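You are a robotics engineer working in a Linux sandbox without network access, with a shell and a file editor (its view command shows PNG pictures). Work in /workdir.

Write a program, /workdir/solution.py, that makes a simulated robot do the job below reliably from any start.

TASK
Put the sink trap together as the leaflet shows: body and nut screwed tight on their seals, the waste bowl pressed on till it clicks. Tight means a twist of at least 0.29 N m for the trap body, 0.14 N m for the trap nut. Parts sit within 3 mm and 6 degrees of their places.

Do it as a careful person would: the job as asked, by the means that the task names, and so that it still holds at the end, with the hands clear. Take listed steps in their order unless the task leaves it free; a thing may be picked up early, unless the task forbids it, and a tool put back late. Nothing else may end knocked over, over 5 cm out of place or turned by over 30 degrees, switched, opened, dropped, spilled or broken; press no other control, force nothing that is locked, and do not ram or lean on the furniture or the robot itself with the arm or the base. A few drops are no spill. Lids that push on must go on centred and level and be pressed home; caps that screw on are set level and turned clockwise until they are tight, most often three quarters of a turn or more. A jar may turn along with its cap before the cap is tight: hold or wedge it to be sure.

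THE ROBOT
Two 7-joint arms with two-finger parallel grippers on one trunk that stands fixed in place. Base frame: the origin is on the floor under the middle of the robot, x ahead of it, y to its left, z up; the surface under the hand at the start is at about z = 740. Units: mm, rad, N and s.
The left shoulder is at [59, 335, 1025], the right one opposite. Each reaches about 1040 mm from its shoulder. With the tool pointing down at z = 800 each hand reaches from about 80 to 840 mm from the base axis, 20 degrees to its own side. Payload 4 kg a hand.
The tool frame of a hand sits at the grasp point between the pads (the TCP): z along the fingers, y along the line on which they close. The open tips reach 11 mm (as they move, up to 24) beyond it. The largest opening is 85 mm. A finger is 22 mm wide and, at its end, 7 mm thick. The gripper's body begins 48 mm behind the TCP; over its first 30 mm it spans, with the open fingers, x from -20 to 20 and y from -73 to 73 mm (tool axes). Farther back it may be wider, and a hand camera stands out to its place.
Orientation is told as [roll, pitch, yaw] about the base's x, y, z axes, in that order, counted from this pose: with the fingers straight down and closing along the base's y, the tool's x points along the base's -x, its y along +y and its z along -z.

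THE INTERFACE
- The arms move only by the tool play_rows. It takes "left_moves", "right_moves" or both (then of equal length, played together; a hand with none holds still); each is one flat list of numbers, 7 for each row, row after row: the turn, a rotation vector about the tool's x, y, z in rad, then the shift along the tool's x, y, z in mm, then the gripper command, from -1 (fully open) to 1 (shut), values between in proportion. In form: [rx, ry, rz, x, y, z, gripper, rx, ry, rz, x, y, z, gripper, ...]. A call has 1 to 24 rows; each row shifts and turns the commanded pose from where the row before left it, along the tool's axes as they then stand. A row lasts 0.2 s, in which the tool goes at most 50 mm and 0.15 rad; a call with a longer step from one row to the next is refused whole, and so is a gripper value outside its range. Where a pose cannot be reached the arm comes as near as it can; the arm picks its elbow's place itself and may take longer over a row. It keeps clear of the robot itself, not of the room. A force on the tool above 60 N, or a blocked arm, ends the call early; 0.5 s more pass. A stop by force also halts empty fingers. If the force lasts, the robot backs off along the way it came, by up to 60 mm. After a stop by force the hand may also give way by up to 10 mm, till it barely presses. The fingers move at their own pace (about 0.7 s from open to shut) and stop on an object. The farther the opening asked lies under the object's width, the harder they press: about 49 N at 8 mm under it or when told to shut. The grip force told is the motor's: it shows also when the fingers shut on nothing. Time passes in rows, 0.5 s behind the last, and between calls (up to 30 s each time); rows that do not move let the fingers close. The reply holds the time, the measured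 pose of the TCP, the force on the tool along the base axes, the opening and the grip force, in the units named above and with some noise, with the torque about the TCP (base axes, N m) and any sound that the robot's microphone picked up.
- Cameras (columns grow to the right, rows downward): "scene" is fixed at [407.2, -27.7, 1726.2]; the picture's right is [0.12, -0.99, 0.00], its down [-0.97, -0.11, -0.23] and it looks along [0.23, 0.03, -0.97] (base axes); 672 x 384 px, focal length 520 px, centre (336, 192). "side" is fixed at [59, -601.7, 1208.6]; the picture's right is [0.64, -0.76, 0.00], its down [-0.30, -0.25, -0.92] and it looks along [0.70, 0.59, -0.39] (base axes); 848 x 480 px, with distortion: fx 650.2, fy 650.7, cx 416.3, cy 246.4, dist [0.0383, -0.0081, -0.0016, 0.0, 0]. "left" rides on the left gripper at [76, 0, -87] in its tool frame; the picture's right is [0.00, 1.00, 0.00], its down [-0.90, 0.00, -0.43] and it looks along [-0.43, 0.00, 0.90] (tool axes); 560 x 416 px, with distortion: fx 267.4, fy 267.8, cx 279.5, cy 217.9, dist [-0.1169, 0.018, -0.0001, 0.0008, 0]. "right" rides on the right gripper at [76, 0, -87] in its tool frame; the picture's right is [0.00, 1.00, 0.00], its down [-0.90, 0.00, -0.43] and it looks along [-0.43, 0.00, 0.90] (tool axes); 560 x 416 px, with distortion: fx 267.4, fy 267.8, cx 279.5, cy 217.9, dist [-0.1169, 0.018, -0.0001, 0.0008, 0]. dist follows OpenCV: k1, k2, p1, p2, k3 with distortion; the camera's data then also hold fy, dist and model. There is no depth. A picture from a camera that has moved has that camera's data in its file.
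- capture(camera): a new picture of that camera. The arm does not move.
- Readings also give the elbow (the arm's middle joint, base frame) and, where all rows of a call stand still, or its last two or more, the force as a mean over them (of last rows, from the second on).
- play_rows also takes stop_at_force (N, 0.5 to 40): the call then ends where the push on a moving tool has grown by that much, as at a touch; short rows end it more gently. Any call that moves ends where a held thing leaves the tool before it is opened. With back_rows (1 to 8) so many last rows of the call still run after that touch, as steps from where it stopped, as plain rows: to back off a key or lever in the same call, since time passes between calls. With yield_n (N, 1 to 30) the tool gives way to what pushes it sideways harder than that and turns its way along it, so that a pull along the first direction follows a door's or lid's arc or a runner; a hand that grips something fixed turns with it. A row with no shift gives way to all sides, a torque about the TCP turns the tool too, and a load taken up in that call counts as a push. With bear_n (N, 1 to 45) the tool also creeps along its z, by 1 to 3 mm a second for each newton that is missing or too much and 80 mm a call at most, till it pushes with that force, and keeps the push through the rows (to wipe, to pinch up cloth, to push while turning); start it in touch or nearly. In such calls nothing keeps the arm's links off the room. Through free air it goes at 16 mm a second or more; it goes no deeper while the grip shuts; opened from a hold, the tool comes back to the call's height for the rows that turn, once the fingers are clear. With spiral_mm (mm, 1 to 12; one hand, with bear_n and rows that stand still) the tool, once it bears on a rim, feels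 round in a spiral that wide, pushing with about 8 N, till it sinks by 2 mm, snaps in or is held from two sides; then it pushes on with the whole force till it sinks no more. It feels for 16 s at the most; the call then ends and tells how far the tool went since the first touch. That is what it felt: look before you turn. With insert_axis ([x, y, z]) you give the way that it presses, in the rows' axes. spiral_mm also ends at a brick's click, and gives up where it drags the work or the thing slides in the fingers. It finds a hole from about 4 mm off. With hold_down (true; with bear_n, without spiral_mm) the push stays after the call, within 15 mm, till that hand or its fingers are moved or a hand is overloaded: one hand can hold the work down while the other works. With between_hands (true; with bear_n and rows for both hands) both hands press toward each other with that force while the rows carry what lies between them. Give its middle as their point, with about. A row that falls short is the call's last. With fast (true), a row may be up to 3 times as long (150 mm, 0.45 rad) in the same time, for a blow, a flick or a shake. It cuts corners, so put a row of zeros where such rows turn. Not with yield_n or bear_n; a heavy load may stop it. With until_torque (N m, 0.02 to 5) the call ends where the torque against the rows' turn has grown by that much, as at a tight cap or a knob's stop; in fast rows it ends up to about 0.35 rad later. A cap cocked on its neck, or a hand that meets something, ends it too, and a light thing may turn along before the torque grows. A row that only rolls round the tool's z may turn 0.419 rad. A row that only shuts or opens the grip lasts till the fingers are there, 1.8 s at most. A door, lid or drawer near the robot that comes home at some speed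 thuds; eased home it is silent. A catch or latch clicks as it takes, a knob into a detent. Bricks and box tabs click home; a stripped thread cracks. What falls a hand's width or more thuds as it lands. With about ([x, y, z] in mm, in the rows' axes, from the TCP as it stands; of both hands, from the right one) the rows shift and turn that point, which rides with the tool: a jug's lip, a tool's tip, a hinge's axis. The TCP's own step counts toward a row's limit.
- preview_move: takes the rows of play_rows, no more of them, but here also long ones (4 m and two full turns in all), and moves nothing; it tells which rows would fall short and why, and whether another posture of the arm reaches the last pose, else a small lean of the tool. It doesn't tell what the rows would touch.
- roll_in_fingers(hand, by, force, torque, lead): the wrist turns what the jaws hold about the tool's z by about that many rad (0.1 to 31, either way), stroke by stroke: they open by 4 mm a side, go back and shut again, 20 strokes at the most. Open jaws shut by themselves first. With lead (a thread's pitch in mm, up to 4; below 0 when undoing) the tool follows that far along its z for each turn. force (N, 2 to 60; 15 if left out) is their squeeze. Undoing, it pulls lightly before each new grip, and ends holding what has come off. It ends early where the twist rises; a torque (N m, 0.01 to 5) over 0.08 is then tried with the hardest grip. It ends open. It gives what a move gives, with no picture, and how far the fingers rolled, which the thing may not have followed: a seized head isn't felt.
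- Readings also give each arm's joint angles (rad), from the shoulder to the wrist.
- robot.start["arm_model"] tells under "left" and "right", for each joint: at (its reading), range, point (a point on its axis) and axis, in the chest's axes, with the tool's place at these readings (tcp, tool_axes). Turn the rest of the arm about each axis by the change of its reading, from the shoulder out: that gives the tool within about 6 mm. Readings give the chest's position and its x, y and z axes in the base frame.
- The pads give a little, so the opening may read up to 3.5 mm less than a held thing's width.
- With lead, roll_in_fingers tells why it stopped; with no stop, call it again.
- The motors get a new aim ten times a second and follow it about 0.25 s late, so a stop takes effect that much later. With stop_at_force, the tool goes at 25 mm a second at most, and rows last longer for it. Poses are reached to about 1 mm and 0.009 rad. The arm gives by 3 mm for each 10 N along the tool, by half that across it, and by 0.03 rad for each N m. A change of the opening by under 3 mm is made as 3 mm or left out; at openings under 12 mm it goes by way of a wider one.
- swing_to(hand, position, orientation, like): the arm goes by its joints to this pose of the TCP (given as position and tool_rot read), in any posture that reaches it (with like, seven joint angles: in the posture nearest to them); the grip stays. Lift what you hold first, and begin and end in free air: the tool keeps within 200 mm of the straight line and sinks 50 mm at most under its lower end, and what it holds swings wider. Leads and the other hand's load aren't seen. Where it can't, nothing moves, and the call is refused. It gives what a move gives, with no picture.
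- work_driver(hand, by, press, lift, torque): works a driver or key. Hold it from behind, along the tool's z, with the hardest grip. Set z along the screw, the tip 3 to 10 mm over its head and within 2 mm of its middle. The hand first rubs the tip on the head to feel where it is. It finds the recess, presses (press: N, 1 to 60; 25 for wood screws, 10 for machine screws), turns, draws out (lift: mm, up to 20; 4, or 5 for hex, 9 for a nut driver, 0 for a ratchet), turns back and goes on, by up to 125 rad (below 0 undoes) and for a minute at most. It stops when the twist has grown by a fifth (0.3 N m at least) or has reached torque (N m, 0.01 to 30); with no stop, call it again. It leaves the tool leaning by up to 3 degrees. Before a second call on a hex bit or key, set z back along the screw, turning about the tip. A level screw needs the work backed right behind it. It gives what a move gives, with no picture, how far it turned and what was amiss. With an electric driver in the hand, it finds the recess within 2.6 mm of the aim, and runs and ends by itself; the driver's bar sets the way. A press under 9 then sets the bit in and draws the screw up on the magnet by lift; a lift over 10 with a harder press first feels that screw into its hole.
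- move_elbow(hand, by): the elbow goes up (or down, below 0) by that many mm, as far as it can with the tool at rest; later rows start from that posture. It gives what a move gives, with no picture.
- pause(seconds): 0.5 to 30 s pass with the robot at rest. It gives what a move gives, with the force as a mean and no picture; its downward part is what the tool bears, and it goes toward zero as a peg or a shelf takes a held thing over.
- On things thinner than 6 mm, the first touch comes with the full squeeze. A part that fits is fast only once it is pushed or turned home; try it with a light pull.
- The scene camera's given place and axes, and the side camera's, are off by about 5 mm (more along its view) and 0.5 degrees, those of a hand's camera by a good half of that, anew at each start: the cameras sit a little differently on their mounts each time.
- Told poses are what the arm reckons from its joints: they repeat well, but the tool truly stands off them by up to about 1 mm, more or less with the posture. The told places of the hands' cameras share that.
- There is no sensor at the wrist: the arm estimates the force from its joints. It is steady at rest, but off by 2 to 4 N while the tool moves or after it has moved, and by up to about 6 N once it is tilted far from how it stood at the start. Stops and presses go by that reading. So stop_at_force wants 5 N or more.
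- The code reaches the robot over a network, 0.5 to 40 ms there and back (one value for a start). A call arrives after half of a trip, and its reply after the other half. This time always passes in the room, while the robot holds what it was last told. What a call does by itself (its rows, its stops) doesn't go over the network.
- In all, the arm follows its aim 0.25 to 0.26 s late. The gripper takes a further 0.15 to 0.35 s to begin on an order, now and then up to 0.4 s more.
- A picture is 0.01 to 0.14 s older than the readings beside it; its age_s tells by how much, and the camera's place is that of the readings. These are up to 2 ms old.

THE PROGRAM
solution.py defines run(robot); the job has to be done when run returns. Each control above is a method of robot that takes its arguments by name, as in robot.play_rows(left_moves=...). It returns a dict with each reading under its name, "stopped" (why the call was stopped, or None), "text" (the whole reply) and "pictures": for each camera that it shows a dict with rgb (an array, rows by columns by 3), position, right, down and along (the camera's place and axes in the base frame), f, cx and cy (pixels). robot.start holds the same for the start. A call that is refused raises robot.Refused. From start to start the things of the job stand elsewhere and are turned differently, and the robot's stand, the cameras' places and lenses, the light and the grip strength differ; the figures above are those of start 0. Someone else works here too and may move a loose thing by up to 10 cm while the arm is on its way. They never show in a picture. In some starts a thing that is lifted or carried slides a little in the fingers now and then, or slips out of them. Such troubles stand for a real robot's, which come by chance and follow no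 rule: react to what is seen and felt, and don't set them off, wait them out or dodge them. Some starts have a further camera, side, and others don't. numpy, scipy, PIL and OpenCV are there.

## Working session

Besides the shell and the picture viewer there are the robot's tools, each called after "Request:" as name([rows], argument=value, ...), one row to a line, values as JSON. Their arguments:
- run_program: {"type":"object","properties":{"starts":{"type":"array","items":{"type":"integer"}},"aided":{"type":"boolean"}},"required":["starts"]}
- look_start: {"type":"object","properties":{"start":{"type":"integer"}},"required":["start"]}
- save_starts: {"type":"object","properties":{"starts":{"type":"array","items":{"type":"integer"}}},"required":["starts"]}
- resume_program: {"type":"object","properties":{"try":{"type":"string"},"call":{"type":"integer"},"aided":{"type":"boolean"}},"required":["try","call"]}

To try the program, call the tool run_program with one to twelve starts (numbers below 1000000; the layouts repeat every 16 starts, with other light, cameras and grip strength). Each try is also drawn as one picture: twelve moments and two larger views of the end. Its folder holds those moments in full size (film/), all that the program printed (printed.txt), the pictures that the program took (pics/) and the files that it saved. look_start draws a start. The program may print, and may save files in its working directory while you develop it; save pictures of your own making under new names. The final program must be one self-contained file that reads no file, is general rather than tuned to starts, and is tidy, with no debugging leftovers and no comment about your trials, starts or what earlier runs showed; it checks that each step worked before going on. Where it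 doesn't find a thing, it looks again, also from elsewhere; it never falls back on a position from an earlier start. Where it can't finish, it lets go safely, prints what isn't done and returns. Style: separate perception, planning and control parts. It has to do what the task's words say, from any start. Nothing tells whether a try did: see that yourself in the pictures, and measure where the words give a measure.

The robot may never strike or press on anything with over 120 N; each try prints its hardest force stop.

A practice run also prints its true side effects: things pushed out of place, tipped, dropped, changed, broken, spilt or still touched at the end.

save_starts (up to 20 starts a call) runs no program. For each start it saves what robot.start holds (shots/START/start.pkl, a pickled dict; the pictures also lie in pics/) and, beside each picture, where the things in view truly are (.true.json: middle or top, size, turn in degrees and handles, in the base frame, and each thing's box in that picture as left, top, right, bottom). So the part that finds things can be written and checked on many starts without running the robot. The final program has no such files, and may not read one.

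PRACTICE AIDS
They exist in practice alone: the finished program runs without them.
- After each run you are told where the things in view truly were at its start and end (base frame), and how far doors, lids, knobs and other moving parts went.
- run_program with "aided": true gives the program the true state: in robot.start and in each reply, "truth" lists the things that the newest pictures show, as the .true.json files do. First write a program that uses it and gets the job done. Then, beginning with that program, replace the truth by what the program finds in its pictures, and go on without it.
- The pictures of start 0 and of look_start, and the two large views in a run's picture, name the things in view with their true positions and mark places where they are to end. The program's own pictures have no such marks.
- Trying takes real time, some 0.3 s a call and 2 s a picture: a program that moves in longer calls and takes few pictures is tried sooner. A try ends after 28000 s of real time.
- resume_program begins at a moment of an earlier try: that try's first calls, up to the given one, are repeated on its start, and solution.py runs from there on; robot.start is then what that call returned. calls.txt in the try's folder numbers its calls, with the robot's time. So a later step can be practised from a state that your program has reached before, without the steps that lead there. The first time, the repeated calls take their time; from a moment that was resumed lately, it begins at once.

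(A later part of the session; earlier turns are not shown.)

```bash
cd /workdir; cat src/60_job.py; cat dev/hook.py dev/build.py
```

```text
# ======================================================================================
# The job
# ======================================================================================

DOWN_POSTURE = (-0.3, 0.5, -0.8, 1.55, 0.37, 1.25, 2.55)
SIDE_POSTURE = (-0.85, 1.05, -0.7, 2.05, -0.82, 0.9, 2.6)
SEARCH_ORDER = (CUP_SEAL, PIPE_SEAL, NUT, BODY, CUP, BOWL, PIPE, STRAINER, STOPPER)
SEARCH_BOUNDS = (340.0, 860.0, -520.0, 520.0)
SURVEY_PLACES = ((600, 200, 1000), (560, 330, 980), (660, 110, 970), (480, 130, 1000))
SEEN = 0.45
BODY_TWIST = 0.29
NUT_TWIST = 0.14


class Bench:
    """What is known about the parts: where the loose ones lie, and the trap as far as it stands."""

    def __init__(self, rig):
        self.rig = rig
        self.loose = {}
        self.fitted = ()
        self.base = Pose(WORK_SPOT)

    @property
    def trap(self):
        return Placed(assembly(self.fitted), self.base)

    def things(self, without=None):
        loose = [placed for part, placed in self.loose.items() if part is not without]
        return loose + ([self.trap] if self.fitted else [])

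    def obstacles(self, arm, without=None):
        return self.things(without) + [self.rig.other(arm).gripper]

    def note_trap(self, placed):
        self.base = upright(*placed.pose.p[:2], TABLE, heading_of(placed.pose.R[:, 0]))

    def add(self, part):
        self.loose.pop(part, None)
        if part not in self.fitted:
            self.fitted += (part,)

    def search(self, views, parts):
        """Look for loose parts in pictures and note those that are found."""
        for part in (part for part in SEARCH_ORDER if part in parts):
            self.loose.pop(part, None)
            foot = TRAY_RAILS if part in SEALS else TABLE if part is CUP else TRAY_FLOOR
            sightings = search(views, Placed(part, upright(0, 0, foot)), SEARCH_BOUNDS, self.things())
            if sightings and sightings[0].score > SEEN:
                self.loose[part] = sightings[0].placed

    def locate(self, view, part, reach):
        """Measure a loose part near its last place. Returns whether it was there."""
        others = self.things(part)
        sighting = find_near([view], self.loose[part], others, reach)
        if sighting.score < SEEN:
            return False
        placed = sighting.placed
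        if view.slack < 1:
            levels = (TABLE, TRAY_FLOOR, TRAY_RAILS) if part in SEALS else (TABLE, TRAY_FLOOR)
            drop = min((z - placed.pose.p[2] for z in levels), key=abs)
            ray = placed.middle - view.camera.p
            placed = measure([view], Placed(part, placed.pose.shifted(ray * drop / ray[2])), others, 0.3).placed
        self.loose[part] = placed
        return True


class Job:
    """The leaflet's steps, each with its checks."""

    def __init__(self, robot):
        self.rig = Rig(robot)
        self.left, self.right = self.rig.arms
        self.bench = Bench(self.rig)
        self.vice = None

    # ---------------------------------------------------------------- moving about

    def go_home(self, arm):
        """Bring an empty hand to its resting pose, pointing down in a known posture."""
        if not arm.points_down:
            arm.move(self.far_watch_pose(arm))
        elif arm.pose.p[2] < 980:
            self.travel(arm, pointing_down([450, 250 * arm.sign, 1000], arm.yaw_of(arm.aim)))
        arm.swing(pointing_down([480, 250 * arm.sign, 1000]), DOWN_POSTURE)

    def far_watch_pose(self, arm):
        return pointing_sideways([420, 240 * arm.sign, 980], -arm.sign * np.pi / 2, 0.3)

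    def go_watch(self, arm):
        """Bring an empty hand to where its camera sees the trap from the side."""
        if arm.points_down:
            self.travel(arm, pointing_down([450, 250 * arm.sign, 1000], arm.yaw_of(arm.aim)))
            arm.swing(self.far_watch_pose(arm), SIDE_POSTURE)
        if arm.gap < OPEN - 3:
            arm.grip(OPEN)
        goal = watch_pose(arm, self.bench.trap)
        if np.linalg.norm(goal.p - arm.aim.p) > 8:
            arm.move(goal)

    def travel(self, arm, goal):
        """Take a downward hand to a pose: empty well above the parts, loaded low over the table."""
        if arm.load:
            lowest = arm.pose.p[2] + CARRY_HEIGHT - arm.held.skin[:, 2].min()
            speed, margin = (20.0 if arm.load.part in SEALS else 35.0), 10.0
        else:
            lowest, speed, margin = min(HOVER_HEIGHT, goal.p[2]), 45.0, 20.0
        arm.move(*plan_route(arm, goal, lowest, self.bench.obstacles(arm), margin), speed=speed)

    def side_views(self, arm):
        """Pictures from a working hand and from the hand that watches it."""
        return [arm.look(), self.rig.other(arm).look(slack=1.0)]

    # ---------------------------------------------------------------- loose parts

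    def survey(self, arms, parts):
        """Look over the table, from more places if need be, until the parts are found."""
        views = []
        for x, y, z in SURVEY_PLACES:
            for arm in arms:
                self.travel(arm, pointing_down([x, y * arm.sign, z]))
                views.append(arm.look(slack=1.0))
            self.bench.search(views, parts)
            parts = [part for part in parts if part not in self.bench.loose]
            if not parts:
                return

    def hover_over(self, arm, part):
        """Bring the hand over a loose part and see it there. Returns the picture."""
        for _ in range(4):
            if part not in self.bench.loose:
                self.survey([arm], [part])
            if part not in self.bench.loose:
                break
            self.travel(arm, pointing_down(self.bench.loose[part].pose.at_height(HOVER_HEIGHT).p))
            view = arm.look()
            if self.bench.locate(view, part, reach=20):
                return view
            self.bench.search([view], [part])
        raise Trouble(f"the {part.name} was not found")

    def pick(self, arm, part):
        """Take a loose part and lift it just clear."""
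        bench = self.bench
        arm.grip(approach_gap(part))
        view = self.hover_over(arm, part)
        yaws = arm.sign * np.arange(-0.4, 2.8, 0.2)
        if part in SEALS and bench.loose[part].pose.p[2] > TRAY_RAILS - 3:
            across = wrap(rail_heading(view, bench.loose[part]), np.pi)
            yaws = [across if across * arm.sign > -0.55 else across + np.pi * arm.sign]
        grasp = plan_grasp(bench.loose[part], yaws, bench.obstacles(arm, part))
        yaw, rise = arm.yaw_of(grasp), max(part.height - GRIPS[part].tips + 12, 30)

        arm.move(grasp.at_height(arm.aim.p[2]))
        if arm.feel(grasp.raised(rise), force=10.0):
            raise Trouble(f"something stands in the way to the {part.name}")
        if not bench.locate(arm.look(), part, reach=8):
            raise Trouble(f"the {part.name} is no longer where it was")
        grasp = grasp_pose(bench.loose[part], yaw)
        arm.settle(grasp.raised(rise), tolerance=0.8)
        if arm.feel(grasp) and arm.pose.p[2] > grasp.p[2] + 1.5:
            raise Trouble(f"the fingers came down on the {part.name}")
        arm.settle(grasp, tolerance=0.7)
        self.close_on(arm, part)

        placed = bench.loose.pop(part).seen_from(arm.pose)
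        arm.load = Placed(part, placed.pose.shifted([0, -placed.pose.p[1], 0]))
        arm.move(arm.aim.raised(max(12.0, CARRY_HEIGHT - arm.held.pose.p[2])), speed=10.0)
        self.check_load(arm)

    def close_on(self, arm, part):
        """Shut the jaws on a part; on a seal, only just enough to hold it round."""
        grip = GRIPS[part]
        for _ in range(4):
            error = arm.grip(grip.squeeze) - grip.width
            if abs(error) < (0.35 if part in SEALS else 2.5):
                return
            if part not in SEALS:
                break
            arm.grip(grip.width + 6)
        raise Trouble(f"the jaws did not shut on the {part.name} as they should")

    def check_load(self, arm):
        """See where the held part sits in the fingers."""
        sighting = find_in_hand([arm.look()], arm.held, arm.pose, self.bench.things())
        if sighting.score < SEEN - 0.1:
            raise Trouble(f"the {arm.load.part.name} is not in the fingers")
        arm.load = sighting.placed.seen_from(arm.pose)

    def put_down(self, arm, spot):
        """Stand the held part on the table."""
        part = arm.load.part
        goal = tool_for(arm.load, spot, pointing_down(spot))
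        self.travel(arm, goal.raised(22))
        self.check_load(arm)
        goal = tool_for(arm.load, spot, arm.aim)
        arm.move(goal.raised(8))
        arm.feel(goal.raised(-3), speed=2.0)
        self.bench.loose[part] = Placed(part, upright(*arm.held.pose.p[:2], TABLE))
        arm.let_go(approach_gap(part))
        arm.back_off(45)

    # ---------------------------------------------------------------- work on the trap

    def sight_trap(self, views, reach=12.0):
        sighting = find_near(views, self.bench.trap, reach=reach, lift=0.4)
        if sighting.score < SEEN - 0.1:
            raise Trouble("the trap is not where it was")
        self.bench.note_trap(sighting.placed)

    def sight_rider(self, views, part, highest):
        """How a part sits on the trap: its pose, and its middle's height over its seat."""
        trap, rider = find_trap_and_rider(views, self.bench.trap, part, highest)
        if trap.score < SEEN - 0.1:
            raise Trouble("the trap is not where it was")
        self.bench.note_trap(trap.placed)
        if rider.score < SEEN - 0.1:
            raise Trouble(f"the {part.name} is not on the trap")
        above = rider.placed.middle[2] - part.middle[2] - trap.placed.pose.p[2] - SEAT[part]
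        return rider.placed, above

    def line_up(self, arm):
        """Bring the held part onto the trap's axis, just over its top."""
        bench, part = self.bench, arm.load.part

        def over(height):
            top = bench.trap.part.height + height + max(0.0, -GRIPS[part].tips - 4)
            return tool_for(arm.load, bench.base.p + top * UP, pointing_down(WORK_SPOT))

        self.travel(arm, over(16))
        for attempt in range(4):
            trap, held = find_trap_and_load(self.side_views(arm), bench.trap, arm.held, arm.pose)
            if held.score < SEEN - 0.1:
                raise Trouble(f"the {part.name} is not in the fingers")
            if trap.score < SEEN - 0.15:
                raise Trouble("the trap is not where it was")
            bench.note_trap(trap.placed)
            arm.load = held.placed.seen_from(arm.pose)
            off = np.linalg.norm((held.placed.pose.p - bench.base.p)[:2])
            if attempt > 0 and off < 0.4:
                return
            arm.settle(over(4), tolerance=0.35)
            if attempt > 0 and off < 0.9:
                return

    def lower_onto(self, arm, height, force=8.0):
        """Lower the held part along the trap's axis until its foot is at a height over the table."""
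        goal = arm.aim.raised(TABLE + height - arm.held.pose.p[2])
        if arm.feel(goal.raised(-2.0), speed=2.0):
            arm.bear(force)
        if arm.pose.p[2] > goal.p[2] + 3:
            arm.bear(force + 4, rows=10, spiral_mm=3)
        if arm.pose.p[2] > goal.p[2] + 3:
            raise Trouble(f"the {arm.load.part.name} does not go into its place")

    def bring(self, arm, part):
        self.pick(arm, part)
        self.line_up(arm)

    def let_go_and_rise(self, arm, part, rise=30.0):
        arm.let_go(approach_gap(part))
        arm.back_off(rise)

    def push_down(self, arm, gap, yaw, start, end, force):
        """Push with the fingertips, a gap apart round the trap's axis, from one height to another."""
        reach = fingertip_reach(gap)
        arm.grip(gap)
        arm.roll_to(yaw)
        arm.settle(pointing_down(self.bench.base.p + (start + reach) * UP, yaw), tolerance=0.35)
        arm.feel(arm.aim.raised(end - start), force=force, speed=2.0)

    # ---------------------------------------------------------------- the steps

    def get_ready(self):
        for arm in self.rig.arms:
            arm.grip(OPEN)
            self.go_home(arm)
        self.survey(self.rig.arms, PARTS)
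        for arm in self.rig.arms:
            self.travel(arm, pointing_down([480, 250 * arm.sign, 1000]))

    def set_out_cup(self):
        """Step 1: stand the cup in the open, where both hands get at it."""
        if CUP not in self.bench.loose:
            self.survey(self.rig.arms, [CUP])
        if CUP not in self.bench.loose:
            raise Trouble("the trap cup was not found")
        arm = self.left if self.bench.loose[CUP].pose.p[1] > 0 else self.right
        self.pick(arm, CUP)
        self.put_down(arm, WORK_SPOT)
        for arm in (arm, self.rig.other(arm)):
            self.calibrate_camera(arm)
            self.go_home(arm)
        self.bench.note_trap(self.bench.loose[CUP])
        self.bench.add(CUP)

    def calibrate_camera(self, arm):
        arm.mounting = None
        arm.grip(OPEN)
        self.hover_over(arm, CUP)
        cup, views = self.bench.loose[CUP], []
        for ahead, height, yaw in ((70, 95, 0.0), (0, 90, 0.0), (0, 90, 1.5), (0, 90, 3.0)):
            arm.roll_to(arm.sign * yaw)
            arm.move(pointing_down(cup.pose.at_height(TABLE + height).p + [ahead, 0, 0], arm.sign * yaw))
            views.append(arm.look())
        arm.roll_to(0.0)
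        mounting, score = calibrate(views, Placed(CUP, cup.pose.at_height(TABLE)))
        if score < SEEN:
            raise Trouble("the cup did not stay put while the camera was checked against it")
        arm.mounting = mounting

    def fit_cup_seal(self):
        """Step 2: the red seal goes over the cup's neck, down to its shoulder."""
        arm = self.left
        self.go_watch(self.right)
        self.bring(arm, CUP_SEAL)
        arm.feel(arm.aim.raised(TABLE + SEAT[CUP_SEAL] + 8 - arm.held.pose.p[2]), speed=1.5)
        self.let_go_and_rise(arm, CUP_SEAL, 35)
        self.seat_seal(arm, CUP_SEAL, gap=51.0, force=12.0)

    def seat_seal(self, arm, seal, gap, force):
        """Push a seal down its neck with the fingertips until it lies level on its seat."""
        top = self.bench.trap.part.height
        for _ in range(5):
            placed, above = self.sight_rider(self.side_views(arm), seal, top - SEAT[seal] + 6)
            if above < 1.3 and placed.pose.tilt < 0.05:
                self.bench.add(seal)
                return
            yaw = 0.0
            if placed.pose.tilt > 0.05:
                yaw = arm.sign * ((arm.sign * (heading_of(placed.pose.axis) - np.pi / 2) + 0.4) % np.pi - 0.4)
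            start = max(placed.skin[:, 2].max() - TABLE, top) + 4
            self.push_down(arm, gap, yaw, start, SEAT[seal] + seal.height - 0.5, force)
            if arm.pose.p[2] - fingertip_reach(gap) > TABLE + SEAT[seal] + seal.height + 1:
                arm.bear(force, rows=15)
            arm.back_off(6)
            arm.grip(gap + 12)
< truncated lines 339-357 >
... < 2.5 and last - above < 0.4):
                self.bench.note_trap(Placed(BODY, Pose(self.bench.base.p, body.pose.R)))
                self.bench.add(BODY)
                return
            last = above
            self.turn_by_neck(arm, TABLE + SEAT[BODY] + above, 3.6, push=15.0)
        raise Trouble("the trap body does not screw down")

    def take_neck(self, arm, foot):
        """Grip the body's neck from above, at the hand's present yaw."""
        grasp = grasp_pose(Placed(BODY, self.bench.base.at_height(foot)), arm.yaw_of(arm.aim))
        arm.settle(grasp.raised(22), tolerance=0.8)
        if arm.feel(grasp) and arm.pose.p[2] > grasp.p[2] + 3:
            raise Trouble("the fingers came down on the trap body")
        arm.settle(grasp, tolerance=0.6)
        self.close_on(arm, BODY)

    def turn_by_neck(self, arm, foot, angle, push):
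        """One clockwise stroke on the body's neck; the push keeps the cup from turning along."""
        self.take_neck(arm, foot)
        if push:
            arm.bear(push, rows=int(np.ceil(angle / 0.2)), roll=angle)
        else:
            arm.roll(angle, per_row=0.2)
        self.let_go_and_rise(arm, BODY, 24)

    def point_spout(self, arm, heading):
        """Turn the whole trap clockwise on the table until its spout has about this heading."""
        for _ in range(4):
            angle = (heading_of(self.bench.base.R[:, 0]) - heading + 0.35) % (2 * np.pi) - 0.35
            if angle < 0.35:
                return
            arm.roll_to(4.2)
            self.sight_trap(self.side_views(arm))
            self.turn_by_neck(arm, TABLE + SEAT[BODY], min(angle, 3.6), push=0)
            self.sight_trap(self.side_views(arm))
        raise Trouble("the trap does not turn")

    def close_vice(self, arm, goal, width):
        """Take hold of the trap from the side."""
        arm.move(goal.advanced(-70))
        if arm.feel(goal, force=9.0) and np.linalg.norm(arm.pose.p - goal.p) > 3:
            raise Trouble("the holding hand does not get round the trap")
        arm.settle(goal, tolerance=0.6)
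        self.vice = arm
        if abs(arm.grip(SHUT) - width) > 3:
            raise Trouble("the holding hand did not shut on the trap")

    def open_vice(self):
        arm, self.vice = self.vice, None
        arm.grip(OPEN)
        arm.back_off(70)
        self.go_watch(arm)

    def tighten(self, arm, wanted, reach):
        """Twist what the hand grips against the holding hand. Returns the greatest twist measured."""
        def twist():
            return (arm.twist() - self.vice.twist()) / 2

        rest = [Pose()] * 3
        arm.play(rest)
        idle, start, peak, stalled = twist(), arm.yaw_of(arm.pose), 0.0, 0
        while peak < wanted and stalled < 5 and start - arm.yaw_of(arm.pose) < reach:
            arm.play([Pose(R=turn((0.015 if peak > 0.12 else 0.035) * UP))] + rest)
            now = twist() - idle
            stalled = stalled + 1 if 0.25 < peak and now < peak + 0.02 else 0
            peak = max(peak, now)
        return peak

    def tighten_body(self):
        """Step 3, finished: the body is twisted tight while the other hand holds the cup."""
        arm, bench = self.left, self.bench
        self.go_watch(self.right)
        self.point_spout(arm, np.radians(115))
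        arm.roll_to(4.9)
        self.sight_trap(self.side_views(arm))
        self.take_neck(arm, TABLE + SEAT[BODY])
        self.sight_trap([self.right.look()])
        self.close_vice(self.right, cup_vice_pose(self.right, bench.trap), GRIPS[CUP].width)
        twist = self.tighten(arm, BODY_TWIST + 0.25, reach=0.7)
        print(f"trap body: twist of {twist:.2f} N m")
        arm.grip(approach_gap(BODY))
        self.open_vice()
        arm.back_off(24)
        self.sight_trap(self.side_views(arm))
        if twist < BODY_TWIST + 0.1:
            raise Trouble("the trap body is not tight yet")
        self.point_spout(arm, np.radians(-90))
        arm.roll_to(0.0)
        self.go_home(arm)

    def fit_pipe(self):
        """Step 4: the dip pipe slides into the body, black band up."""
        arm = self.left
        self.go_watch(self.right)
        self.bring(arm, PIPE)
        self.lower_onto(arm, SEAT[PIPE])
        self.let_go_and_rise(arm, PIPE, 45)
        self.confirm(arm, PIPE)

    def confirm(self, arm, part):
        placed, above = self.sight_rider(self.side_views(arm), part, 20)
        if abs(above) > 2 or placed.pose.tilt > 0.07:
            raise Trouble(f"the {part.name} is not in its place")
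        self.bench.add(part)

    def fit_pipe_seal(self):
        """Step 5: the blue seal is pushed down the pipe onto the body's neck."""
        arm = self.left
        self.go_watch(self.right)
        self.bring(arm, PIPE_SEAL)
        arm.feel(arm.aim.raised(TABLE + self.bench.trap.part.height - 5 - arm.held.pose.p[2]), speed=1.5)
        self.let_go_and_rise(arm, PIPE_SEAL, 30)
        self.seat_seal(arm, PIPE_SEAL, gap=33.5, force=24.0)

    def hold_barrel(self):
        """The left hand holds the body for the remaining steps."""
        if self.vice is self.left:
            return
        if not self.right.points_down:
            self.go_home(self.right)
        self.go_watch(self.left)
        self.sight_trap([self.left.look()], reach=20)
        self.close_vice(self.left, barrel_vice_pose(self.left, self.bench.trap), 52.0)

    def fit_nut(self):
        """Step 6: the nut goes over the pipe and is screwed tight on the blue seal."""
        arm = self.right
        self.hold_barrel()
        self.bring(arm, NUT)
        self.lower_onto(arm, SEAT[NUT] + 8.5)
        arm.load = None
        for _ in range(5):
            reply = self.rig.call("roll_in_fingers", hand=arm.side, by=7.0, force=20, lead=3, torque=0.2)
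            arm.aim, arm.opening = arm.pose, arm.gap
            if reply["stopped"] and self.sight_rider([self.left.look()], NUT, 12)[1] < 1.2:
                break
        arm.roll_to(max(arm.yaw_of(arm.aim), -4.4), per_row=0.15)
        self.close_on(arm, NUT)
        twist = self.tighten(arm, NUT_TWIST + 0.25, reach=0.7)
        print(f"trap nut: twist of {twist:.2f} N m")
        self.let_go_and_rise(arm, NUT, 95)
        arm.roll_to(0.0)
        if twist < NUT_TWIST + 0.12:
            raise Trouble("the trap nut is not tight yet")
        self.confirm(arm, NUT)
        self.go_home(arm)

    def fit_bowl(self):
        """Step 7: the waste bowl is set on the pipe and pressed until it clicks."""
        arm = self.right
        self.hold_barrel()
        self.bring(arm, BOWL)
        heard = len(self.rig.sounds)
        self.lower_onto(arm, SEAT[BOWL] + 1)
        self.let_go_and_rise(arm, BOWL, 26)

        def clicked():
            return any("snap" in sound or "click" in sound for sound in self.rig.sounds[heard:])

        if not clicked():
            top = SEAT[BOWL] + BOWL.height
            self.push_down(arm, 45.0, 0.0, top + 8, top - 2, force=7.0)
            for force in (16, 24, 32, 39, 45):
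                arm.bear(force)
                if clicked():
                    break
            arm.back_off(45)
        if not clicked():
            raise Trouble("the waste bowl did not click")
        self.confirm(arm, BOWL)

    def fit_strainer(self):
        """Step 8: the strainer is laid into the bowl."""
        arm = self.right
        self.hold_barrel()
        self.bring(arm, STRAINER)
        self.lower_onto(arm, SEAT[STRAINER], force=10.0)
        self.let_go_and_rise(arm, STRAINER, 40)
        self.confirm(arm, STRAINER)

    def fit_stopper(self):
        """Step 9: the stopper is pushed into the strainer."""
        arm = self.right
        self.hold_barrel()
        self.bring(arm, STOPPER)
        self.lower_onto(arm, SEAT[STOPPER], force=22.0)
        arm.let_go(24.0)
        arm.back_off(45)
        self.confirm(arm, STOPPER)

    def stand_clear(self):
        self.travel(self.right, pointing_down([450, -250, 1030]))
        self.open_vice()

    def steps(self):
        return [self.get_ready, self.set_out_cup, self.fit_cup_seal, self.fit_body, self.tighten_body, self.fit_pipe,
                self.fit_pipe_seal, self.fit_nut, self.fit_bowl, self.fit_strainer, self.fit_stopper,
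                self.stand_clear]


def run(robot):
    job = Job(robot)
    for step in job.steps():
        try:
            step()
        except Trouble as trouble:
            print(f"Not done: {step.__name__}: {trouble}")
            return
    print("The trap is put together.")


# ------------------------------------------------------------------ development only
import pickle, time, traceback
np.set_printoptions(suppress=True, linewidth=220, precision=1)
class DEV:
    truth = {}; n = 0; job = None; rig = None; fresh = set(); start_at = START_AT; stop_after = STOP_AFTER; pics = 0
def _t(): return f"[{DEV.n:3d} {DEV.rig.readings['t']:6.1f}]"
_call = Rig.call
def call(self, control, **kw):
    DEV.rig = self; DEV.n += 1
    reply = _call(self, control, **kw)
    for t in reply.get('truth') or []: DEV.truth[t['name']] = t
    extra = ' | '.join(l for l in reply.get('text', '').split('\n') if l and not l.startswith(('t:', 'left_', 'right_', 'chest', 'stopped', 'left joints', 'right joints', 'truth', 'picture')))
    if control != 'capture':
        h = kw.get('hand') or ('left' if 'left_moves' in kw else 'right')
        opts = {k: v for k, v in kw.items() if not k.endswith('moves') and k not in ('hand', 'position', 'orientation', 'like')}
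        line = f"{_t()} {control[:4]} {h[0]} n{len(kw.get(h + '_moves', [])) // 7} {opts or ''} {reply[h + '_position']} {reply[h + '_tool_rot']} F{reply[h + '_wrist_force']} T{reply[h + '_wrist_torque'][2]} g{reply[h + '_finger_gap']} {(reply['stopped'] or '')[:110]} {extra[:160]}"
        open('moves.txt', 'a').write(line + ' j' + str(reply[h + '_joint angles']) + '\n')
        if 'heard' in extra or (reply['stopped'] and 'as much as was asked' not in reply['stopped']): print('   !', line)
    return reply
Rig.call = call
_look = Arm.look
def look(self, slack=0.1):
    v = _look(self, slack); DEV.pics += 1; v.tag = f'{DEV.n:03d}{self.side[0]}'
    pickle.dump(dict(rgb=cv2.imencode('.png', np.clip(v.raw, 0, 255).astype(np.uint8))[1], camera=(v.camera.p, v.camera.R), hands=[(g.pose.p, g.pose.R, g.gap) for g in v.hands], slack=v.slack, focal=v.focal, centre=v.centre, dist=v.distortion, truth=dict(DEV.truth)), open(f'v{v.tag}.pkl', 'wb'))
    return v
Arm.look = look
_vinit = View.__init__
def vinit(self, picture, *a, **k): _vinit(self, picture, *a, **k); self.raw = picture['rgb']
View.__init__ = vinit
def _err(pl):
    name = pl.part.name if pl.part.name != 'trap' else 'trap cup'
    t = DEV.truth.get(name)
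    if not t: return ''
    c = np.array(t['centre'], float); mid = pl.middle if pl.part.name != 'trap' else pl.pose.p + [0, 0, 27]
    if name == 'trap body': mid = pl.pose.to_world([13.5, 0, 37])
    return f"err{mid - c} tt{t['tilt']}"
def _show(s): return f"{s.placed.part.name.split()[-1]} {s.score:.2f} {s.placed.pose.p} tilt{np.degrees(s.placed.pose.tilt):.1f}" + (f" sp{np.degrees(heading_of(s.placed.pose.R[:, 0])):.0f}" if s.placed.part.has_spout else '') + ' ' + _err(s.placed)
def _pl(p): return (p.part.name if p.part.name != 'trap' else [q.name for q in DEV.job.bench.fitted], p.pose.p, p.pose.R)
def _wrap(name):
    f = globals()[name]
    def g(views, *a, **k):
        t0 = time.time(); r = f(views, *a, **k)
        S = [r] if isinstance(r, Sighting) else list(r)
        if name == 'search': S = S[:2]
        tags = [getattr(v, 'tag', '?') for v in views]
        print(f"{_t()}   {name[-9:]} {','.join(tags)} {time.time() - t0:.1f}s: " + ' || '.join(_show(s) for s in S))
        pickle.dump((name, tags, [(_pl(s.placed), s.score) for s in S]), open('fits.pkl', 'ab'))
        return r
    globals()[name] = g
for _n in WRAPPED: _wrap(_n)
_cal = calibrate
def calibrate(views, cup):
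    r = _cal(views, cup); print(_t(), '  calibrate', r[0][:3].round(2).tolist(), np.degrees(r[0][3:]).round(2).tolist(), round(r[1], 2)); return r
_jinit = Job.__init__
def jinit(self, robot):
    _jinit(self, robot); DEV.job = self; DEV.rig = self.rig
    for t in robot.start.get('truth') or []: DEV.truth[t['name']] = t
    if STATE:
        st = pickle.loads(STATE); by = {p.name: p for p in PARTS}
        self.bench.loose = {by[n]: Placed(by[n], Pose(*q)) for n, q in st['loose'].items()}; self.bench.fitted = tuple(by[n] for n in st['fitted']); self.bench.base = Pose(*st['base'])
        for a, m in zip(self.rig.arms, st['mount']): a.mounting = m
        self.vice = {None: None, 'left': self.left, 'right': self.right}[st['vice']]; DEV.n = st['n']
        for k, v in st.get('extra', {}).items(): setattr(self, k, v)
Job.__init__ = jinit
_steps = Job.steps
def steps(self):
    out = []
    for s in _steps(self):
        def f(s=s):
            b = self.bench
            if not (STATE and not DEV.fresh): self.rig.call('pause', seconds=0.5)
            DEV.fresh.add(1)
            pickle.dump(dict(loose={p.name: (q.pose.p, q.pose.R) for p, q in b.loose.items()}, fitted=[p.name for p in b.fitted], base=(b.base.p, b.base.R), mount=[a.mounting for a in self.rig.arms], vice=self.vice and self.vice.side, n=DEV.n), open(f'state_{s.__name__}_{DEV.n}.pkl', 'wb'))
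            print(f'{_t()} ===== {s.__name__}', flush=True)
            try: s()
            except Trouble as t: print(_t(), 'TROUBLE', t); raise
            if s.__name__ == DEV.stop_after: raise SystemExit
        f.__name__ = s.__name__; f.__doc__ = s.__doc__; out.append(f)
    names = [f.__name__ for f in out]
    return out[names.index(DEV.start_at):] if DEV.start_at else out
Job.steps = steps
_run = run
def run(robot):
    t0 = time.time()
    try: _run(robot)
    except SystemExit: pass
    except Exception: traceback.print_exc(); print(traceback.format_exc())
    print('real', round(time.time() - t0), 'cpu', round(time.process_time()), 'pics', DEV.pics)
    for n in [p.name for p in PARTS]:
        t = DEV.truth.get(n)
        if t: print('  T', n, t['centre'], t['foot_top_z'], 'tilt', t['tilt'], end=';')
"""build.py [final] | [dev [state file] [stop=step]]"""
import sys, glob, os, re
src = ''.join(open(f).read() for f in sorted(glob.glob('/workdir/src/[0-9]*.py')))
args = sys.argv[1:]
if args and args[0] == 'dev':
    state = next((a for a in args if a.endswith('.pkl')), None); stop = next((a[5:] for a in args if a.startswith('stop=')), None)
    start = re.match(r'state_(.*)_\d+\.pkl', os.path.basename(state)).group(1) if state else None
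    wrapped = [n for n in re.findall(r'^def (find_\w+|search)\(views', src, re.M)]
    src += f"\nSTART_AT = {start!r}; STOP_AFTER = {stop!r}; STATE = {open(state, 'rb').read() if state else None!r}; WRAPPED = {wrapped!r}\n" + open('/workdir/dev/hook.py').read()
    for a in args:
        if a.endswith('.py'): src += open(a).read()
open('/workdir/solution.py', 'w').write(src)
compile(src, 'solution.py', 'exec')
```

```bash
cd /workdir; sed -n 335,360p src/60_job.py; cat runs/031_start5/printed.txt | cut -c1-330
```

```text
            if arm.pose.p[2] - fingertip_reach(gap) > TABLE + SEAT[seal] + seal.height + 1:
                arm.bear(force, rows=15)
            arm.back_off(6)
            arm.grip(gap + 12)
            arm.move(arm.aim.at_height(TABLE + top + 45))
        raise Trouble(f"the {seal.name} does not go down to its seat")

    def fit_body(self):
        """Step 3: the body is set on the cup's thread and screwed down on the seal."""
        arm = self.left
        self.go_watch(self.right)
        self.bring(arm, BODY)
        self.lower_onto(arm, SEAT[BODY] + 9)
        arm.bear(12, rows=4, roll=0.45)
        self.let_go_and_rise(arm, BODY, 24)
        self.screw_body_down(arm)

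    def screw_body_down(self, arm):
        last = np.inf
        for _ in range(12):
            arm.roll_to(4.2)
            body, above = self.sight_rider(self.side_views(arm), BODY, 14)
            if above < 0.9 or (above < 2.5 and last - above < 0.4):
                self.bench.note_trap(Placed(BODY, Pose(self.bench.base.p, body.pose.R)))
                self.bench.add(BODY)
                return
[  1    1.0] ===== get_ready
[  9    8.8]   search 007l,009r 0.5s: seal 0.91 [600.2 168.2 752.3] tilt0.0 err[0.2 1.2 0.6] tt0
[  9    8.8]   search 007l,009r 0.6s: seal 0.88 [595.5 263.6 752. ] tilt0.0 err[ 3.5  0.6 -0.2] tt0
[  9    8.8]   search 007l,009r 0.9s: nut 0.84 [ 589.4 -200.7  743.9] tilt0.0 err[-1.6 -1.7 -0.2] tt0 || nut 0.53 [ 688.5 -198.4  743.3] tilt0.0 err[97.5  0.6 -0.8] tt0
[  9    8.8]   search 007l,009r 2.9s: body 0.79 [687.  268.3 742.9] tilt0.0 sp-85 err[ 3.1 -0.2 -1.1] tt0 || body 0.29 [ 665.9 -202.6  743.1] tilt0.0 sp42 err[  -9.  -448.6   -0.9] tt0
[  9    8.8]   search 007l,009r 0.9s: cup 0.82 [596.5 -35.  739.3] tilt0.0 err[ 0.5  0.  -0.7] tt0 || cup 0.39 [ 688.9 -202.   739.1] tilt0.0 err[  92.9 -167.    -0.9] tt0
[  9    8.8]   search 007l,009r 0.5s: bowl 0.59 [ 685.1 -295.2  745.3] tilt0.0 err[-0.9 -2.2  1.2] tt0 || bowl 0.26 [ 679.  -279.9  744.2] tilt0.0 err[-7.  13.1  0.1] tt0
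[  9    8.8]   search 007l,009r 0.9s: pipe 0.56 [699.8 162.1 743. ] tilt0.0 err[-0.2  1.1 -1.1] tt0 || pipe 0.36 [ 641.4 -202.9  744.7] tilt0.0 err[ -58.6 -363.9    0.6] tt0
[  9    8.8]   search 007l,009r 0.9s: strainer 0.80 [ 687.4 -202.1  742.8] tilt0.0 err[ 0.4 -1.1 -0.7] tt0 || strainer 0.35 [796.2 291.3 743.8] tilt0.0 err[109.2 492.3   0.3] tt0
[  9    8.8]   search 007l,009r 0.8s: stopper 0.71 [ 588.2 -297.3  744.1] tilt0.0 err[-1.8 -2.3 -0. ] tt0 || stopper 0.36 [570.2 134.8 743.8] tilt0.0 err[-19.8 429.8  -0.3] tt0
[ 12   22.3] ===== set_out_cup
[ 15   26.7]   find_near 015r 0.1s: cup 0.80 [594.  -36.6 740.7] tilt0.0 err[-2.  -1.6  0.7] tt0
[ 18   30.6]   find_near 018r 0.0s: cup 0.76 [593.9 -36.2 741.6] tilt0.0 err[-2.1 -1.2  1.6] tt0
[ 24   38.0]   d_in_hand 024r 0.1s: cup 0.61 [594.  -35.8 762.6] tilt0.1 err[-2.   0.2  1.6] tt0
[ 26   40.2]   d_in_hand 026r 0.1s: cup 0.63 [419.5  -0.3 762.6] tilt0.1 err[-2.5 -0.3  2.6] tt0
[ 33   48.0]   find_near 033r 0.1s: cup 0.79 [420.4  -0.7 741.2] tilt0.0 err[-2.6 -0.7  1.2] tt0
[ 44   58.4]   calibrate [-0.07, 1.63, 3.42] [-0.05, 0.01, 0.04] 0.72
[ 49   69.0]   find_near 049l 0.1s: cup 0.79 [425.5   1.3 738.8] tilt0.0 err[ 2.5  1.3 -1.2] tt0
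[ 60   79.3]   calibrate [-0.84, -0.76, -3.0] [0.12, 0.08, -0.07] 0.74
[ 63   86.7] ===== fit_cup_seal
[ 69   97.3]   find_near 069l 0.0s: seal 0.87 [600.  167.3 753. ] tilt0.0 err[-0.   0.3  1.4] tt0
[ 72  102.4]   find_near 072l 0.0s: seal 0.78 [599.8 167.4 752.4] tilt0.0 err[-0.2  0.4  0.7] tt0
[ 78  108.2]   d_in_hand 078l 0.0s: seal 0.82 [599.8 167.3 764. ] tilt1.1 err[ 0.8  0.3 -0.6] tt0
[ 82  114.4]   _and_load 081l,082r 0.2s: trap 0.75 [423.5   0.4 739.8] tilt0.0 err[ 0.5  0.4 -0.2] tt0 || seal 0.82 [425.4   1.2 812.3] tilt0.2 err[ 0.4  0.2 -0.3] tt1
[ 85  115.7]   _and_load 084l,085r 0.2s: trap 0.71 [423.1   0.5 739.8] tilt0.0 err[ 0.1  0.5 -0.2] tt0 || seal 0.78 [422.9   0.7 800.1] tilt0.1 err[-0.1  0.7 -0.5] tt1
[ 90  121.0]   and_rider 089l,090r 0.2s: trap 0.80 [423.5   0.6 739.9] tilt0.0 err[ 0.5  0.6 -0.1] tt0 || seal 0.70 [423.    1.  776.2] tilt2.7 err[ 1.  -0.1 -0.5] tt0
[ 91  122.3] ===== fit_body
[ 94  127.8]   find_near 094l 0.4s: body 0.76 [684.5 267.8 743.3] tilt0.0 sp-85 err[ 0.6 -0.6 -0.7] tt0
[ 97  130.9]   find_near 097l 0.4s: body 0.73 [684.7 267.8 743.8] tilt0.0 sp-86 err[ 0.7 -0.6 -0.2] tt0
[107  140.2]   d_in_hand 107l 0.1s: body 0.65 [685.6 268.3 761.7] tilt0.4 sp-86 err[ 0.4 -0.2 -0.3] tt0
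[110  145.5]   _and_load 109l,110r 0.3s: trap 0.79 [423.3   0.6 739.8] tilt0.0 err[ 0.3  0.6 -0.2] tt0 || body 0.65 [422.6   0.5 808.9] tilt0.1 sp-86 err[ 0.7  0.1 -0. ] tt0
[115  148.3]   _and_load 114l,115r 0.3s: trap 0.82 [423.2   0.8 739.8] tilt0.0 err[ 0.2  0.8 -0.2] tt0 || body 0.63 [423.3   1.  797.7] tilt0.5 sp-85 err[0.3 0.2 0.6] tt0
[122  158.7]   and_rider 121l,122r 0.8s: trap 0.79 [424.4  -0.2 739.7] tilt0.0 err[ 0.4 -0.2 -0.3] tt0 || body 0.67 [424.3  -0.1 789.6] tilt0.0 sp-112 err[ 0.3  0.3 -0.4] tt0
[132  177.0]   and_rider 131l,132r 0.8s: trap 0.75 [426.4  -2.1 739.8] tilt0.0 err[ 0.4 -0.1 -0.2] tt0 || body 0.69 [426.3  -2.2 788.2] tilt0.1 sp43 err[0.2 0.1 0.2] tt0
[142  195.6]   and_rider 141l,142r 0.8s: trap 0.74 [429.9  -3.5 739.9] tilt0.0 err[ 0.9  0.5 -0.1] tt0 || body 0.70 [429.8  -3.6 786.7] tilt0.1 sp-163 err[ 0.8  0.4 -0.3] tt0
[152  214.2]   and_rider 151l,152r 0.8s: trap 0.79 [430.9  -4.3 739.7] tilt0.0 err[-0.1 -0.3 -0.3] tt0 || body 0.70 [430.7  -4.5 784.7] tilt0.2 sp-9 err[ 0.1  0.5 -0.3] tt0
[163  233.6]   and_rider 162l,163r 0.9s: trap 0.77 [433.1  -5.8 739.7] tilt0.0 err[ 0.1  0.2 -0.3] tt0 || body 0.67 [433.   -6.  783.4] tilt0.2 sp144 err[-0.  -0.   0.4] tt0
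[173  251.7]   and_rider 172l,173r 0.8s: trap 0.70 [435.2  -6.8 739.9] tilt0.0 err[-0.8  0.2 -0.1] tt0 || body 0.67 [435.   -6.1 780.9] tilt0.3 sp-62 err[-0.5  1.  -1.1] tt0
[174  253.6] ===== tighten_body
[177  254.5]   find_near 176l,177r 1.2s: trap 0.69 [435.5  -7.2 740. ] tilt0.0 sp-62 err[-0.5 -0.2  0. ] tt0
[186  266.8]   find_near 185l,186r 1.2s: trap 0.71 [436.2  -7.8 740. ] tilt0.0 sp114 err[ 0.2  0.2 -0. ] tt0
[189  272.3]   find_near 188l,189r 1.3s: trap 0.72 [436.4  -7.9 740.1] tilt0.0 sp114 err[0.4 0.1 0.1] tt0
[194  278.4]   find_near 194r 0.6s: trap 0.74 [437.   -9.5 740.2] tilt0.0 sp90 err[-0.  -1.5  0.2] tt0
trap body: twist of 0.24 N m
[247  348.0]   find_near 246l,247r 1.2s: trap 0.72 [437.   -7.8 739.9] tilt0.0 sp72 err[ 0.   0.2 -0.1] tt0
[247  348.0] TROUBLE the trap body is not tight yet
Not done: tighten_body: the trap body is not tight yet
real 465 cpu 24 pics 53
  T trap cup [437.0, -8.0, 767.0] [740.0, 794.0] tilt 0;  T cup seal [437.0, -7.0, 779.0] [776.0, 781.0] tilt 0;  T trap body [441.0, 5.0, 818.0] [781.0, 855.0] tilt 0;  T dip pipe [700.0, 161.0, 794.0] [744.0, 844.0] tilt 0;  T pipe seal [592.0, 263.0, 755.0] [752.0, 758.0] tilt 0;  T trap nut [591.0, -199.0, 755.0] [744.0, 766
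```

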